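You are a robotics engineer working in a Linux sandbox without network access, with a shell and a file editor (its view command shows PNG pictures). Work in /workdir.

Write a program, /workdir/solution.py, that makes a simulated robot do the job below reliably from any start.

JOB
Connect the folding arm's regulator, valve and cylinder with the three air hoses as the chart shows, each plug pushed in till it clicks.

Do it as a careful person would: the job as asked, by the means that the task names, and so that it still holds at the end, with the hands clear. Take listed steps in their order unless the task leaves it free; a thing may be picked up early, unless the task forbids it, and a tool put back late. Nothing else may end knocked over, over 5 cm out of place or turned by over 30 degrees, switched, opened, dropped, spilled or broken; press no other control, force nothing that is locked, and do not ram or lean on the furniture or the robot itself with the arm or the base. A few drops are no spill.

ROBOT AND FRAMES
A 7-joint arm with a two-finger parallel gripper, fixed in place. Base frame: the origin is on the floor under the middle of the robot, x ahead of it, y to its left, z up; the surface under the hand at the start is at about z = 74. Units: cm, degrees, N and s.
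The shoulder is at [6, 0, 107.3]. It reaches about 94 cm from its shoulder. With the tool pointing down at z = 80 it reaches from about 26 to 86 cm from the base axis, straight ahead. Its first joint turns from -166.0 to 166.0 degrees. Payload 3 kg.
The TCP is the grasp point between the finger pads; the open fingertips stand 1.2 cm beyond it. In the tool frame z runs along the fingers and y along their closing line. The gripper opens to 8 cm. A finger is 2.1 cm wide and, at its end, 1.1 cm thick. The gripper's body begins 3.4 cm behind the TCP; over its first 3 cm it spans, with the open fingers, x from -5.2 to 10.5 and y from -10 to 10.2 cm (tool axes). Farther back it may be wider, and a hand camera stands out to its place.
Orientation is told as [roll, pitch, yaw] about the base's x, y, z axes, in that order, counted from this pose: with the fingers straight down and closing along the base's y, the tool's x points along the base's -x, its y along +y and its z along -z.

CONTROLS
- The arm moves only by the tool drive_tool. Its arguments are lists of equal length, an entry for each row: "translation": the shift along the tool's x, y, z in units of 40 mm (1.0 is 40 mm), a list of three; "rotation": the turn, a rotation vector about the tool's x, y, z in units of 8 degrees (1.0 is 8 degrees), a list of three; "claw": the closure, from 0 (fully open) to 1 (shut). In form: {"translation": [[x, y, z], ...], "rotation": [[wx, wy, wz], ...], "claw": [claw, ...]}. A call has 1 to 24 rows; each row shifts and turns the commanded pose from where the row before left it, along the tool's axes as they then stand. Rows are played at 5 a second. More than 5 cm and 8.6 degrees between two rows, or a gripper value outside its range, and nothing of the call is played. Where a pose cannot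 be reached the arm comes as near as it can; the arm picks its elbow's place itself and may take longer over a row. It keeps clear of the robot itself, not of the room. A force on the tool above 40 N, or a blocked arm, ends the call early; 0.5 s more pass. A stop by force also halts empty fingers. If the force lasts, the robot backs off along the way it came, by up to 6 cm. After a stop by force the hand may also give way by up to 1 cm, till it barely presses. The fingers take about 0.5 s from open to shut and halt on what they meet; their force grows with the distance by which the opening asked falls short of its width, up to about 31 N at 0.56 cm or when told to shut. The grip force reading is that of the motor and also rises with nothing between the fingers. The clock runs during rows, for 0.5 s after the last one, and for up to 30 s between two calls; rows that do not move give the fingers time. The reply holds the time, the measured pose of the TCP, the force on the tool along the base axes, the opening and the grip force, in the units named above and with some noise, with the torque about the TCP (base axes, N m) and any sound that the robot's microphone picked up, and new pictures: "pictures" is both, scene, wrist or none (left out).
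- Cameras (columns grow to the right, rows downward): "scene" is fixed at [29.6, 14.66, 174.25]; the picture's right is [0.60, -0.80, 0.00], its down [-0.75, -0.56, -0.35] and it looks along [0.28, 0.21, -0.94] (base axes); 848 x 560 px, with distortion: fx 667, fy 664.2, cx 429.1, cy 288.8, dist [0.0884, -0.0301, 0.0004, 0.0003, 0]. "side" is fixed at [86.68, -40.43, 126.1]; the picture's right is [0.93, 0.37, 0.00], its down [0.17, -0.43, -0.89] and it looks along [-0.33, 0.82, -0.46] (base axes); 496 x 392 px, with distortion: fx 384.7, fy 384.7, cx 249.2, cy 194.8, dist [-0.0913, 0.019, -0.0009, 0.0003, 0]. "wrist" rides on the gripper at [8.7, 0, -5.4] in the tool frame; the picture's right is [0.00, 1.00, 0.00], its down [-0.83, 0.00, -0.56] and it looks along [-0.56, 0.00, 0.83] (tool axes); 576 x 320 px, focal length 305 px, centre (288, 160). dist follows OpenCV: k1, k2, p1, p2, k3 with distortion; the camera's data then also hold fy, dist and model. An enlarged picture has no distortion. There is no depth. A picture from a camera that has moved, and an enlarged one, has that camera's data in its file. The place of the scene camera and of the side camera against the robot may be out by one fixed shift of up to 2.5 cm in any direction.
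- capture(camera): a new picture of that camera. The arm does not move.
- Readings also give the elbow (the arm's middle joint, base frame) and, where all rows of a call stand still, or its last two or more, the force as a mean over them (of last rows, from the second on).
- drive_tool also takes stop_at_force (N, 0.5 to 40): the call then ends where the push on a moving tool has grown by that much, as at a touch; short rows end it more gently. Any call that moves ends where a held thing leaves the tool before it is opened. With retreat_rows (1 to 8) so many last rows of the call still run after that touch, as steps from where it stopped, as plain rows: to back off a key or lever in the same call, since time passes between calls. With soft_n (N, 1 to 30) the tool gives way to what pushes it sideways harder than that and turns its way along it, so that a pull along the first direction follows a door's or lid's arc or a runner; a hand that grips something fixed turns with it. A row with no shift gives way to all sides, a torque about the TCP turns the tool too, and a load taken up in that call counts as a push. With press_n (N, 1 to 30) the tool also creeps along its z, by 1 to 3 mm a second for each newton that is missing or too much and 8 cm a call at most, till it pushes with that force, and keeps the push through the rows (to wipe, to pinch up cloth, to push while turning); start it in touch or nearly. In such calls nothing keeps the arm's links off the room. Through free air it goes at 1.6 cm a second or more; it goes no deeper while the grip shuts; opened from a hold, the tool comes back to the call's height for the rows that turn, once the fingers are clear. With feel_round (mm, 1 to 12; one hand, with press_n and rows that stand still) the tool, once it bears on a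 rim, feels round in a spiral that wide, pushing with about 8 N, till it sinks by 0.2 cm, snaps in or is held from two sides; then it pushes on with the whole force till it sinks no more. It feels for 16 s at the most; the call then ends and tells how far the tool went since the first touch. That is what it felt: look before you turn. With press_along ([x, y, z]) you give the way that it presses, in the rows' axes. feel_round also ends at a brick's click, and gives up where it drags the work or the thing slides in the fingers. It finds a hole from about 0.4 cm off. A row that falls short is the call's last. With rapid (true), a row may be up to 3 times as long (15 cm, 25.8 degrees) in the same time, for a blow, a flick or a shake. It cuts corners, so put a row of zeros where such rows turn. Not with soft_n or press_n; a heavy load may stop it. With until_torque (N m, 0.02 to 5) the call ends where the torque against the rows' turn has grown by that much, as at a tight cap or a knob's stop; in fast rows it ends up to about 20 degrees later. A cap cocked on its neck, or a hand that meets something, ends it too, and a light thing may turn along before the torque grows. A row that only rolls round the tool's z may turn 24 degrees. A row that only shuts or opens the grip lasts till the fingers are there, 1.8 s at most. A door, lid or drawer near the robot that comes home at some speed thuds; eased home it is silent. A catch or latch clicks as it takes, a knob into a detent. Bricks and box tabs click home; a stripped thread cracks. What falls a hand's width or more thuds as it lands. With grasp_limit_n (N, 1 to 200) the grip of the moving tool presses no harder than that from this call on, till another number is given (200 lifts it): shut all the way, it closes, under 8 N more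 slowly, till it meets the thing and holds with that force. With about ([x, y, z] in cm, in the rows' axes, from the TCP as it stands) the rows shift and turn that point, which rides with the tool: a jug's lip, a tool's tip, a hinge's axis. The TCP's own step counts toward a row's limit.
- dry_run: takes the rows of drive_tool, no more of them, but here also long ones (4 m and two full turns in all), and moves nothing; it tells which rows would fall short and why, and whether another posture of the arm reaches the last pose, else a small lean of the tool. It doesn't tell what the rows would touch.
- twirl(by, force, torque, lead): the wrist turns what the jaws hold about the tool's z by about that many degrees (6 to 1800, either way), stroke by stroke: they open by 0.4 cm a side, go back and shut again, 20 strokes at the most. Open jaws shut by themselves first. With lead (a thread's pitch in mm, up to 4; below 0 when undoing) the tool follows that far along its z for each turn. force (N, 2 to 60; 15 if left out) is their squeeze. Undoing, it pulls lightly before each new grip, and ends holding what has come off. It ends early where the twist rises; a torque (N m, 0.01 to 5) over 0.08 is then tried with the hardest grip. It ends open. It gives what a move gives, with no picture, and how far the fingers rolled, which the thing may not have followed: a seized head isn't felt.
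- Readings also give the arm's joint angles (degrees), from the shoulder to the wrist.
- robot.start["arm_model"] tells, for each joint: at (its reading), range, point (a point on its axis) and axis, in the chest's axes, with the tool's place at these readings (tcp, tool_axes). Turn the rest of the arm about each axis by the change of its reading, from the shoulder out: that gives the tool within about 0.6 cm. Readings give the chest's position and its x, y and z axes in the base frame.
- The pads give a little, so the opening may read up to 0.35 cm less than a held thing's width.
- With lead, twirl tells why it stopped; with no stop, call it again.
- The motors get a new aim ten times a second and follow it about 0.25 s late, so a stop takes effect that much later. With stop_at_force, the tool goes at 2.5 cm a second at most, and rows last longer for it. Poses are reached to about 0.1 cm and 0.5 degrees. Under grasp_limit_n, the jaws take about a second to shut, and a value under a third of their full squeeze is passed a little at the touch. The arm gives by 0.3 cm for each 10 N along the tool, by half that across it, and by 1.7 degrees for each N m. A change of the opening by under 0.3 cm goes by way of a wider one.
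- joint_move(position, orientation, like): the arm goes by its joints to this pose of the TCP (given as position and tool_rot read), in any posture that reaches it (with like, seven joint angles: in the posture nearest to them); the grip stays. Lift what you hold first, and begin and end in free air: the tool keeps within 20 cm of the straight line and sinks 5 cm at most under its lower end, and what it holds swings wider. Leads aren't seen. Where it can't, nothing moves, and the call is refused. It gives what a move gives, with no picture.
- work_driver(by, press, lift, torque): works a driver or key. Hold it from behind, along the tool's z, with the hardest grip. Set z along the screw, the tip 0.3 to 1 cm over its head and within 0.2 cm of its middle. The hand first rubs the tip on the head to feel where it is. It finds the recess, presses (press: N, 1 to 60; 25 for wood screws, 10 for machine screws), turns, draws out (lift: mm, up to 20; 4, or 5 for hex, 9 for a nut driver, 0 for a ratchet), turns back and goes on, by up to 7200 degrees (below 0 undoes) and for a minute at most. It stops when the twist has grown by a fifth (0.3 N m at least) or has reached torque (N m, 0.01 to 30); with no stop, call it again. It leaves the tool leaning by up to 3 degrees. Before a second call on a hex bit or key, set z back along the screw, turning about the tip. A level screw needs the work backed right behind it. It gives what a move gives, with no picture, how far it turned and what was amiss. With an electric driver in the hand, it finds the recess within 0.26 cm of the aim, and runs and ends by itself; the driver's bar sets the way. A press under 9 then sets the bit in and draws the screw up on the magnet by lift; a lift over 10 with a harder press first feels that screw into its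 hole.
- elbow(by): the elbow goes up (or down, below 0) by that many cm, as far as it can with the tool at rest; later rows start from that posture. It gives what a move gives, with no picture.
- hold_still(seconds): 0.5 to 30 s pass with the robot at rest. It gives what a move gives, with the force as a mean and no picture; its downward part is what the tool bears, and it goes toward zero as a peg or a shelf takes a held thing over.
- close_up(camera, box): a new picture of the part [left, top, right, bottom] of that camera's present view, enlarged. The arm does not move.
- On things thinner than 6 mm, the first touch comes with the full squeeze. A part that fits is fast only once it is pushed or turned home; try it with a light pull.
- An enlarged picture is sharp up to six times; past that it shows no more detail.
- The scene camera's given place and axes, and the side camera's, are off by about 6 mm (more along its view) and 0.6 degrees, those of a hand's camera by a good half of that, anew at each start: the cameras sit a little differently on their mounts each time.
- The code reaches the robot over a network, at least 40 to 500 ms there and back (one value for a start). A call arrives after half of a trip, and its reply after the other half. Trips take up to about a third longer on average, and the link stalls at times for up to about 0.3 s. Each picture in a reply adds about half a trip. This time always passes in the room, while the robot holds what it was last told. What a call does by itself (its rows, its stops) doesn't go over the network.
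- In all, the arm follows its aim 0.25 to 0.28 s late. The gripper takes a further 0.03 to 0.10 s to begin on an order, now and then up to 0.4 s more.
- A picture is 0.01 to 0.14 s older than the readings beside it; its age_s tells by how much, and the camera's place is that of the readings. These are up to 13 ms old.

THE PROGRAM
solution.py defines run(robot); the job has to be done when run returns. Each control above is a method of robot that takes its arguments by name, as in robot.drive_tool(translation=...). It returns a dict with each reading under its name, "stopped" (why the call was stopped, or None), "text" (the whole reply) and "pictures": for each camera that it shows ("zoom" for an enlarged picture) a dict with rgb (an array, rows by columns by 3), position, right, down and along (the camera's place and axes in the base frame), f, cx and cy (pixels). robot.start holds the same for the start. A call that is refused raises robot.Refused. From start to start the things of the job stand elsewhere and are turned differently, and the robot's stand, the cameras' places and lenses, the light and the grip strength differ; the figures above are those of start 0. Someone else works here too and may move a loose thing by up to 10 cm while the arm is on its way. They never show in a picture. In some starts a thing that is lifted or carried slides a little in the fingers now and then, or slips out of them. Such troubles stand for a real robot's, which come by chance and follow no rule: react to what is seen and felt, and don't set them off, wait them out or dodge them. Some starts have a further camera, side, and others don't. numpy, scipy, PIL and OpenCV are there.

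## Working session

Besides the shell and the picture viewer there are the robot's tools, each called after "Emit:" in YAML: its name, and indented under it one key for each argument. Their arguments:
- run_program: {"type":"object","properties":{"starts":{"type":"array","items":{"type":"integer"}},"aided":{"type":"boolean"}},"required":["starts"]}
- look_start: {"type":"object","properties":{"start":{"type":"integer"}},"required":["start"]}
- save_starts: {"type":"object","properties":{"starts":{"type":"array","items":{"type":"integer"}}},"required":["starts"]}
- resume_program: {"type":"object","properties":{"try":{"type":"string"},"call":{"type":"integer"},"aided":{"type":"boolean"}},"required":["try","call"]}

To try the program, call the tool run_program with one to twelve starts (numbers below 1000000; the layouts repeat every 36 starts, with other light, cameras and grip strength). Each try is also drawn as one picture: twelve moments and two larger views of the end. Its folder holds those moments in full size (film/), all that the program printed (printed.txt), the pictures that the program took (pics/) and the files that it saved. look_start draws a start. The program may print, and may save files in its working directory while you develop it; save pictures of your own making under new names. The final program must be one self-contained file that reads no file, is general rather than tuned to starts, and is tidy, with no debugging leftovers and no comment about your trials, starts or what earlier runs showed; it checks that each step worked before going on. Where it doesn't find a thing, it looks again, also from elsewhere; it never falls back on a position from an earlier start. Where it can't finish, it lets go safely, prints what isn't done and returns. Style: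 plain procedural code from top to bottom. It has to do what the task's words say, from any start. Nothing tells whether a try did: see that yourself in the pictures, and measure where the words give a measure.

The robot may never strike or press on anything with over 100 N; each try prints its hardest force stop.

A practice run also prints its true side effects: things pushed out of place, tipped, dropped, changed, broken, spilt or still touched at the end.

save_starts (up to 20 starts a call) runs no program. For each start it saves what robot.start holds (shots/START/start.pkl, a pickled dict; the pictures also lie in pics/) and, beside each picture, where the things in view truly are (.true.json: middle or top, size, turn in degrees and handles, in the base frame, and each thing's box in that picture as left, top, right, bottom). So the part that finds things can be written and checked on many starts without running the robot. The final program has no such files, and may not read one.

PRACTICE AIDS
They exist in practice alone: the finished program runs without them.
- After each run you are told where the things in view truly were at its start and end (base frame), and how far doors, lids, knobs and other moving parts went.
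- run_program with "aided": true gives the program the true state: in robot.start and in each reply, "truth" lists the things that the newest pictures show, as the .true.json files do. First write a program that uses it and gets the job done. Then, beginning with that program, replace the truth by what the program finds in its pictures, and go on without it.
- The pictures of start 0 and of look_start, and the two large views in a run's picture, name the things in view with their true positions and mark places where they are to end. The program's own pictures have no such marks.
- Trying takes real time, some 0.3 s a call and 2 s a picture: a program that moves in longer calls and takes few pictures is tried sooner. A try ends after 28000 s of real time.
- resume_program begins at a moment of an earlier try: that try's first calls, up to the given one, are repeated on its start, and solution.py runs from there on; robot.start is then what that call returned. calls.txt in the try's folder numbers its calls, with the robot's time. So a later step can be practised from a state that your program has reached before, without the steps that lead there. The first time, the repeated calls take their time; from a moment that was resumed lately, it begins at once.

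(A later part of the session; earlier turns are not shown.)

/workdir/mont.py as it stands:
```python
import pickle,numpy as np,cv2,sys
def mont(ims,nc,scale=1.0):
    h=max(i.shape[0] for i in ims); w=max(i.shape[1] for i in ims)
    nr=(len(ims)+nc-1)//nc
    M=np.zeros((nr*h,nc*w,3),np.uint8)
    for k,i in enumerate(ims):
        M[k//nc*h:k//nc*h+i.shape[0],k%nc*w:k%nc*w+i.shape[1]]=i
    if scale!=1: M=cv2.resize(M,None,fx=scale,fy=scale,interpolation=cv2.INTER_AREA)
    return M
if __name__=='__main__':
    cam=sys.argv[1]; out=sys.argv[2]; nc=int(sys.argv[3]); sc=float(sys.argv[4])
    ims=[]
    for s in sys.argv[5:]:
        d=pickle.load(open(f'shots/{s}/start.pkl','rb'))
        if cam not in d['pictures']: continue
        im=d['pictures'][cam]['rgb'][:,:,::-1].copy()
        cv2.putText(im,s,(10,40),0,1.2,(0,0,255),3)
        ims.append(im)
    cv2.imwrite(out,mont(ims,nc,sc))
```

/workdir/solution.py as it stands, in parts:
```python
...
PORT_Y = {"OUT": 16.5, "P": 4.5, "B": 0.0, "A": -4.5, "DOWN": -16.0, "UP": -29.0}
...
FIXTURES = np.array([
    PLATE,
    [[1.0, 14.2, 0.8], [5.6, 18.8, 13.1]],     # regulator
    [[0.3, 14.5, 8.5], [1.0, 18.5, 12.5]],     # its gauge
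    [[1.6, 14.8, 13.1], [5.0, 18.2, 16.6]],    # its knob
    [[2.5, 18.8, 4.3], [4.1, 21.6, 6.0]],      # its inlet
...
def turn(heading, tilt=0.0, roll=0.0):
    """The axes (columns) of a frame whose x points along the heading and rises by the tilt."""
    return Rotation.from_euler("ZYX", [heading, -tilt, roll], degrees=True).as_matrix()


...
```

```bash
cd /workdir && head -60 runs/011_start0/printed.txt | cut -c1-260 | sed 's/the force on the tool changed.*tool got/F/'; head -60 runs/011_start0/notes.txt
```

```text
round [('P', [-16.8, 10.4, 0.7, -10.3, 0.0], 0.6, 22, 3.2), ('OUT', [-13.3, 30.0, 0.7, -8.3, 0.0], 0.6, 30, 3.2), ('B', [-12.0, 1.4, 0.7, 11.9, 0.0], 0.6, 22, 3.2), ('UP', [-8.1, -18.2, 0.7, 11.7, 0.0], 0.6, 20, 3.2), ('A', [-6.0, -25.6, 0.7, -13.8, 0.0], 0.6,
   hover [-16.84  10.43   0.69  -9.79  -2.23] [ nan  nan 0.1  0.1  0.09 0.17 0.1 ]
   gap 1.58
   stop: stopped in row 14: F [-1.7  4.5  6.2  0.2 21.4 -0. ] goal [-1.   4.5  6.2  0.  21.9  0. ]
   push [ 0.02  0.05  0.02  0.19 -0.5  -0.  ] snap
P: clicked
round [('OUT', [-12.6, 30.0, 0.7, 33.5, 0.0], 0.6, 30, 3.2), ('B', [-12.0, 1.4, 0.7, 12.4, 0.0], 0.2, 22, 2.4), ('UP', [-8.1, -18.2, 0.7, 11.4, 0.0], 0.6, 20, 3.2), ('A', [-6.0, -25.6, 0.7, -13.4, 0.0], 0.6, 22, 3.2), ('DOWN', [-10.7, -45.0, 0.7, -16.0, 0.0], 
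   hover [-12.58  29.97   0.67  34.33  -4.19] [ nan  nan  nan 0.13 0.15 0.19 0.09]
   gap 1.57
   stop: stopped in row 14: F [-1.8 16.6  6.2  0.2 29.9  0.1] goal [-1.1 16.5  6.2  0.  30.2  0. ]
   push [ 0.09  0.06  0.06  0.19 -0.3   0.1 ] snap
OUT: clicked
round [('B', [-12.1, 1.4, 0.7, 11.5, 0.0], -0.8, 22, 3.2), ('UP', [-8.1, -18.2, 0.7, 11.3, 0.0], 0.6, 20, 3.2), ('A', [-6.0, -25.6, 0.7, -13.4, 0.0], 0.6, 22, 3.2), ('DOWN', [-10.6, -45.1, 0.7, -19.1, -14.0], 0.1, 20, 3.2)]
   hover [ -8.08 -18.22   0.68  11.07  -4.51] [0.1  0.08 0.06 0.08  nan  nan 0.06]
   gap 1.51
   stop: stopped in row 14: F [ -2.  -29.    6.    0.1  19.7   0.2] goal [ -1.2 -29.    6.    0.   20.    0. ]
   push [-0.01  0.01  0.03  0.09 -0.3   0.2 ] snap
UP: clicked
   unwound [32.7, -3.9, -10.0, 121.9, -2.1, 64.6, -21.2] None
round [('B', [-11.9, 0.7, 0.7, 46.3, 0.0], 0.0, 22, 2.4), ('A', [-6.0, -25.6, 0.7, -13.3, 0.0], 0.0, 30, 3.2), ('DOWN', [-10.7, -45.0, 0.7, -15.5, 0.0], -0.4, 20, 3.2)]
   hover [-11.87   0.71   0.62  46.06  -1.82] [ nan 0.08 0.1  0.06 0.09 0.12 0.08]
   gap 1.55
   stop: stopped in row 14: F [-1.9  0.   6.1  0.1 21.7  0.2] goal [-1.1  0.   6.   0.  21.9  0. ]
   push [-0.04  0.04  0.01  0.09 -0.2   0.2 ] snap
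B: clicked
round [('A', [-6.0, -25.6, 0.7, -13.8, 0.0], 0.0, 30, 2.4), ('DOWN', [-10.7, -45.0, 0.7, -16.3, 0.0], -0.6, 20, 3.2)]
   hover [ -5.99 -25.58   0.74 -14.15  -5.28] [0.1  0.07 0.07 0.07  nan  nan 0.06]
   gap 1.58
   stop: stopped in row 14: F [-1.7 -4.5  6.4 -0.3 30.   0.2] goal [-0.9 -4.5  6.3  0.  29.9  0. ]
   push [ 0.02  0.02  0.02 -0.31  0.1   0.2 ] snap
A: clicked
   unwound [20.6, -4.8, 1.1, 122.1, -1.0, 65.4, -22.8] None
round [('DOWN', [-10.0, -34.7, 0.7, -43.1, 0.0], -0.3, 30, 3.2)]
   drag [-13.7 -31.3   1.5 -40.6   5.    0. ] [-22.  -29.7   1.5   2.5   5.    0. ] 1.6
   gap 0.51
DOWN: its plug is drawn into the open
round [('DOWN', [-10.0, -24.9, 1.6, 3.8, -8.4], -0.8, 20, 3.2)]
   drag [-17.4 -25.    2.3  -9.9   5.    0. ] [-16.4 -17.5   2.3  -9.9   5.    0. ] 1.6
   gap 0.52
DOWN: its plug is drawn into the open
round [('DOWN', [-9.2, -17.1, 0.7, 17.8, 0.0], -0.5, 20, 3.2)]
   drag [-12.8 -18.2   1.5  17.4   5.    0. ] [-20.6 -20.7   1.5  17.4   5.    0. ] 1.6
   gap 0.51
   stop: stopped in row 13: F [-16.4 -19.4   2.9  17.8   5.3  -0.2] goal [-20.6 -20.7   2.7  17.4   5.    0. ]
   stop: stopped in row 4: F [-16.1 -19.5   1.8  17.6   5.4  -0.5] goal [-16.4 -19.4   1.5  17.8   5.3  -0.2]
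DOWN: its plug is drawn into the open
round [('DOWN', [-7.8, -22.1, 0.9, 10.1, -10.5], -0.2, 20, 3.2)]
   drag [-11.6 -22.7   2.3   9.9   5.    0. ] [-12.7 -12.7   2.3   9.9   5.    0. ] 1.6
   gap 0.51
DOWN: its plug is drawn into the open
round [('DOWN', [-9.6, -10.9, 0.7, 34.4, 0.0], -0.3, 20, 3.2)]
   drag [-12.8 -13.1   1.5  34.8   5.    0. ] [-16.8 -15.9   1.5   0.4   5.    0. ] 1.6
   gap 0.5
DOWN: its plug is drawn into the open
round [('DOWN', [-9.1, -19.7, 0.9, 11.5, -6.5], -0.3, 20, 3.2)]
   drag [-12.8 -20.5   1.9  13.1   5.    0. ] [-12.7 -13.    1.9  13.1   5.    0. ] 1.6
   gap 0.52
DOWN: its plug is drawn into the open
round [('DOWN', [-9.4, -11.3, 0.7, 35.4, 0.0], -0.6, 20, 3.2)]
   drag [-12.5 -13.5   1.5  34.2   5.    0. ] [-12.8 -21.3   1.5  -1.2   5.    0. ] 1.6
rough rail 0.52 [62.4 46.2  0. ] 45.0
plate 0.48 [0.1 2.  0. ] 0.0
ports [ 0.047  0.847 -0.055  0.008  0.011 -0.231  0.633 -0.009  0.3   -0.069] 32 0.198
ports [ 0.045  0.847 -0.055  0.011  0.003 -0.228  0.638  0.001  0.319 -0.066] 33 0.225
ports [ 0.045  0.847 -0.056  0.011  0.004 -0.229  0.638  0.001  0.319 -0.067] 33 0.223
  port OUT [-1.11  0.19 -0.48] [ 28.4 -46.8] [0.63 0.64 0.63 0.62]
  port P [-0.97  0.18 -0.59] [ 10.3 -44.2] [0.65 0.64 0.64 0.62]
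  cand blue [-13.2  30.    0.8] [-13.28  30.05   0.79  -8.34  -0.67] [0.09 0.11 0.15]
  cand blue [-16.8  10.5   0.8] [-16.83  10.42   0.7  -10.25   1.44] [0.09 0.11 0.09 0.16]
  port B [ 1.69  0.01 -0.22] [ 1.  -1.6] [0.56 0.55]
  port UP [ 2.74 -1.96 -2.14] [-13.  -19.2] []
  cand yellow [-12.2   1.2   0.8] [-12.05   1.37   0.63  11.86  -0.9 ] [0.08 0.06 0.11 0.05 0.08]
  cand yellow [ -8.2 -18.2   0.8] [ -8.14 -18.25   0.66  11.65   0.45] [0.09 0.06 0.07 0.08]
  port A [-0.93 -0.06 -0.51] [ -3.9 -36.5] [0.61 0.62 0.64 0.63 0.63]
  port DOWN [-1.06 -0.06 -0.7 ] [ -2.6 -42. ] [0.61 0.64 0.61 0.63]
  cand red [-10.5 -45.    0.8] [-10.65 -45.08   0.6  -16.3   -7.91] [0.06 0.06]
  cand red [ -6.2 -25.5   0.8] [ -5.97 -25.61   0.69 -13.84  -1.43] [0.09 0.05 0.07 0.06]
  cand red [-11.8 -44.    2. ] [-10.67 -45.08   0.61 -14.72  -3.51] [0.06 0.05]
^ survey 1 t 48.1 [58.5, 36.5, -23.1, 68.3, 13.9, 77.9, -98.5]
   down [ 0.13 -0.11  0.1   0.18 -0.1  -0.3 ]
  port OUT [-1.    0.18 -0.43] [ 26.  -45.2] [0.64 0.64 0.65 0.62]
  port P [ 0.03  0.02 -0.  ] [ 0.6 -0.8] [0.26 0.1  0.21 0.1 ]
  cand blue [-12.5  30.    0.8] [-12.6   29.96   0.71  33.51   3.77] [0.14 0.15 0.16]
  port B [ 1.76  0.85 -1.87] [  7.4 -11.4] [0.57]
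  port UP [ 2.91 -0.82 -0.85] [11.6  9.4] []
  cand yellow [-11.8   1.5   0.8] [-12.03   1.41   0.68  12.38   1.08] [0.09 0.05 0.1  0.06 0.1 ]
  cand yellow [ -8.2 -18.2   0.8] [ -8.13 -18.23   0.7   11.39  -0.77] [0.08 0.06 0.07 0.08]
  port A [-0.99 -0.12 -0.51] [ -6.1 -36. ] [0.61 0.62 0.65 0.63 0.64]
  port DOWN [-0.91 -0.09 -0.79] [ -4.8 -41.4] [0.61 0.63 0.62 0.63]
  cand red [-10.5 -45.    0.8] [-10.66 -45.04   0.67 -18.21 -12.2 ] [0.06 0.06]
  cand red [ -6.2 -25.5   0.8] [ -5.97 -25.6    0.74 -13.42   0.11] [0.09 0.05 0.08 0.05]
  cand red [-11.8 -44.    2. ] [-10.7  -45.03   0.67 -16.    -6.03] [0.06 0.05]
^ survey 2 t 116.3 [39.1, 35.0, 5.4, 67.9, -3.3, 77.5, -90.5]
   down [-0.02 -0.02  0.   -0.24  0.2   0.2 ]
  port OUT [0.   0.05 0.01] [ 1.6 -1.5] [0.25 0.14 0.18 0.14]
  port P [-0.03  0.03  0.02] [ 0.6 -1. ] [0.25 0.1  0.2  0.1 ]
  port B [ 1.95  0.09 -0.56] [  2.1 -16. ] [0.56]
  port UP [ 2.72 -2.1  -2.1 ] [-16.4 -16. ] []
  cand yellow [-12.2   1.2   0.8] [-12.06   1.39   0.66  11.47  -0.51] [0.08 0.07 0.11 0.11 0.09]
  cand yellow [ -8.2 -18.2   0.8] [ -8.1  -18.24   0.67  11.28  -1.57] [0.09 0.06 0.07 0.07]
  port A [-0.97 -0.03 -0.55] [ -3.  -36.7] [0.61 0.63 0.64 0.63 0.64]
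  port DOWN [-0.88 -0.08 -0.75] [ -2.  -39.3] [0.61 0.64 0.64 0.63]
  cand red [-10.8 -45.    0.8] [-10.63 -45.06   0.66 -19.12 -13.99] [0.06 0.06]
  cand red [ -5.5 -25.8   0.8] [ -5.97 -25.61   0.72 -13.41  -0.19] [0.09 0.05 0.08 0.06]
  cand red [-12. -44.   2.] [-10.65 -45.07   0.61 -17.03  -8.69] [0.06 0.06]
^ survey 3 t 184.5 [60.0, 38.3, -26.0, 66.3, 16.1, 79.1, -99.4]
   down [-0.07 -0.   -0.1  -0.18  0.   -0.3 ]
  port OUT [-0.04  0.02  0.02] [ 1.3 -1.5] [0.26 0.14 0.2  0.16]
  port P [-0.04  0.    0.01] [0.8 0.1] [0.25 0.1  0.21 0.1 ]
  port B [ 1.86  0.69 -3.19] [  8.4 -44.1] []
  port UP [ 0.23 -0.06  0.09] [-1.3  0.5] [0.1]
  cand yellow [-11.8   0.8   0.8] [-11.89   0.69   0.63  46.27  -0.07] [0.08 0.1  0.07 0.08 0.11]
  cand yellow [ -1.8 -30.8   3.6] [ -1.31 -29.89   4.41 147.65  26.73] [0.05 0.17]
  cand yellow [ -1.  -32.2   2.4] [ -1.24 -30.12   4.2  142.6   28.76] [0.05 0.16]
  port A [-0.97 -0.02 -0.51] [ -3.2 -37.3] [0.61 0.63 0.64 0.63 0.63]
  port DOWN [-0.97 -0.07 -0.74] [ -3.9 -42.4] [0.61 0.63 0.61 0.64]
  cand red [-10.8 -45.    0.8] [-10.67 -45.05   0.6  -15.51  -4.48] [0.06 0.06]
  cand red [ -6.2 -25.5   0.8] [ -5.98 -25.59   0.75 -13.28  -0.57] [0.08 0.06 0.09 0.05]
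  cand red [-12. -44.   2.] [-10.68 -45.04   0.61 -15.22  -4.41] [0.05 0.06]
^ survey 4 t 251.4 [38.5, 34.5, 6.2, 68.8, -3.7, 76.6, -90.5]
```

View /workdir/runs/011_start0/film.png

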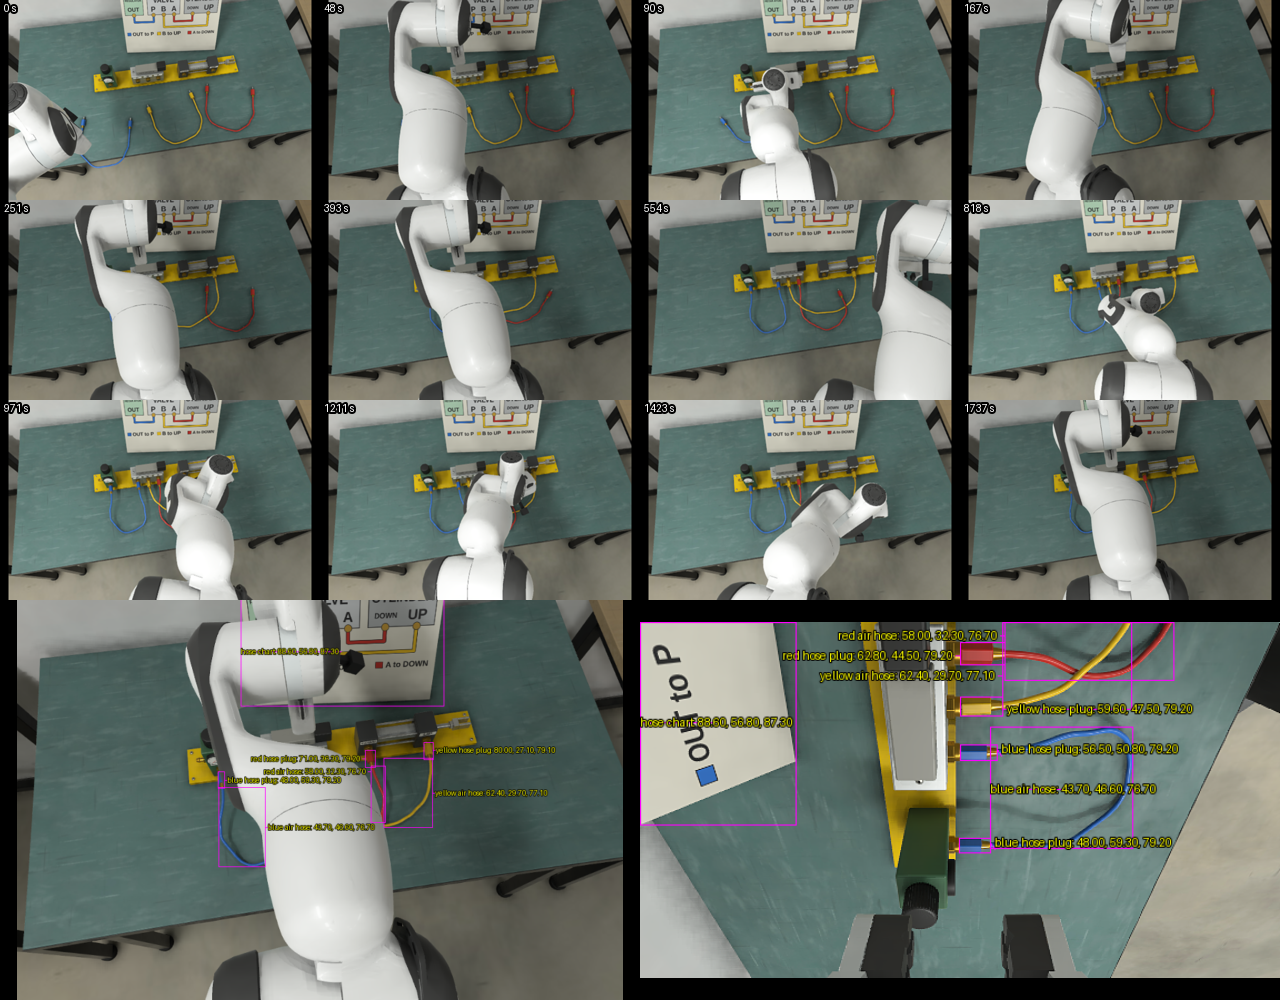

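```bash
cd /workdir && cat > vs.py <<'E'
import pickle,sys,cv2,numpy as np
from mont import mont
from solution import turn, FIXTURES, PORT_Y
def cloud_img(d,W=576,H=320,k=6.0):
    im=np.full((H,W,3),30,np.uint8)
    P=lambda x,y:(int((42-y)*k),int((10-x)*k))
    for b in FIXTURES[:8]: cv2.rectangle(im,P(b[0,0],b[0,1]),P(b[1,0],b[1,1]),(90,90,90),1)
    pts=np.concatenate([np.c_[c,np.full(len(c),i)] for i,c in enumerate(d['clouds'].values())]); pts=pts[np.argsort(pts[:,2])]
    for x,y,z,w,i in pts:
        col=np.array([(255,120,0),(0,220,220),(0,0,255)][int(i)])*(1 if z<1.2 else .6)+(0 if z<1.2 else 100 if z>2.5 else 0)
        cv2.rectangle(im,P(x,y),P(x-.2,y-.2),col.tolist(),-1)
    for c,pl in d['loose'].items():
        for p in pl:
            t=p[:3]+4*turn(p[3])[:,0]; cv2.line(im,P(*p[:2]),P(*t[:2]),(0,255,0),1)
    return im
if __name__=='__main__':
    run=sys.argv[1]; ks=[int(c) for c in sys.argv[2]]; ims=[]
    for n in sys.argv[3:]:
        d=pickle.load(open(f'runs/{run}/scene{int(n):02d}.pkl','rb'))
        ims+=[d['views'][k]['rgb'][::-1,::-1,::-1].copy() for k in ks]+[cloud_img(d)]
        cv2.putText(ims[-1],n,(5,20),0,.7,(255,0,255),2)
    cv2.imwrite('v/a.png',mont(ims,len(ks)+1 if len(ks)<3 else (4 if len(ks)>3 else 4),1 if len(ks)<3 else .8))
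E
python3 vs.py 011_start0 12 5 6 7 8 9; python3 - <<'E'
import pickle
d=pickle.load(open('/workdir/runs/011_start0/scene05.pkl','rb'))
for v in d['views']: print(v['place'].round(1),v['axes'][2].round(2))
E
tail -22 runs/011_start0/notes.txt
```

```text
[-0.1  4.9 38.2] [ 0.01 -0.57 -0.82]
[-25.1 -33.2  42.3] [ 0.32 -0.09 -0.94]
[-34.  -16.   39.2] [ 0.52  0.01 -0.86]
[-17.2   3.7  43. ] [ 0.16  0.   -0.99]
[-33.7  22.9  38.8] [ 0.51  0.09 -0.85]
[ 0.  -6.9 37.8] [-0.01  0.57 -0.82]
  port UP [ 0.2  -0.57 -0.47] [-16.  -11.5] [0.09]
  port A [0.07 0.   0.06] [-1.1 -4.3] [0.14 0.23 0.22 0.26]
  port DOWN [-0.45 -0.17 -0.03] [ -6.4 -39.5] [0.61 0.64 0.57 0.65]
  cand red [-9.8 -9.5  0.8] [-9.95 -9.58  0.78 42.91 -2.95] [0.12 0.07 0.12 0.06 0.06]
^ survey 28 t 1637.0 [65.4, 40.8, -40.0, 55.5, 25.1, 90.5, -101.7]
   down [-0.15 -0.03 -0.01 -0.06  0.3   0.2 ]
  port OUT [-0.01  0.05  0.09] [ 2.2 -2.1] [0.29 0.2  0.19]
  port P [-0.01 -0.01  0.11] [ 1.9 -2.9] [0.12 0.27 0.26 0.22 0.13]
  port B [ 0.13 -0.04  0.51] [ 3.8 12.4] [0.11 0.11]
  port UP [0.24 0.9  0.97] [15.8 16.6] [0.07]
  port A [0.02 0.02 0.12] [-1.1 -5.4] [0.15 0.25 0.22 0.26]
  port DOWN [ 0.07 -0.02  0.28] [ -8.2 -23. ] [0.14 0.24 0.29 0.17]
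^ survey 29 t 1707.1 [33.0, 36.0, 16.8, 57.3, -9.8, 87.9, -88.0]
  port OUT [ 0.    0.05 -0.  ] [ 1.5 -0.7] [0.24 0.14 0.2  0.14]
  port P [ 0.01  0.03 -0.02] [ 1.3 -0.1] [0.24 0.11 0.2  0.15]
  port B [ 0.09 -0.03 -0.06] [2.5 2.3] [0.11 0.11]
  port UP [ 0.01 -0.    0.04] [-3.4  0.5] [0.08 0.06]
  cand yellow [ -1.5 -30.8   3.2] [ -1.65 -29.51   4.56 148.33  26.58] [0.09 0.13]
  cand yellow [-1.2  0.8  2.8] [ -1.56  -0.18   5.49 163.64 -42.93] [0.09]
  port A [-0.02  0.03 -0.01] [-0.1 -0. ] [0.23 0.11 0.24 0.07]
  port DOWN [-0.07 -0.1   0.03] [ 0.4 -4.5] [0.08 0.21 0.31 0.09]
^ survey 30 t 1737.0 [31.1, 37.0, 13.7, 69.6, -8.5, 74.6, -90.9]
```

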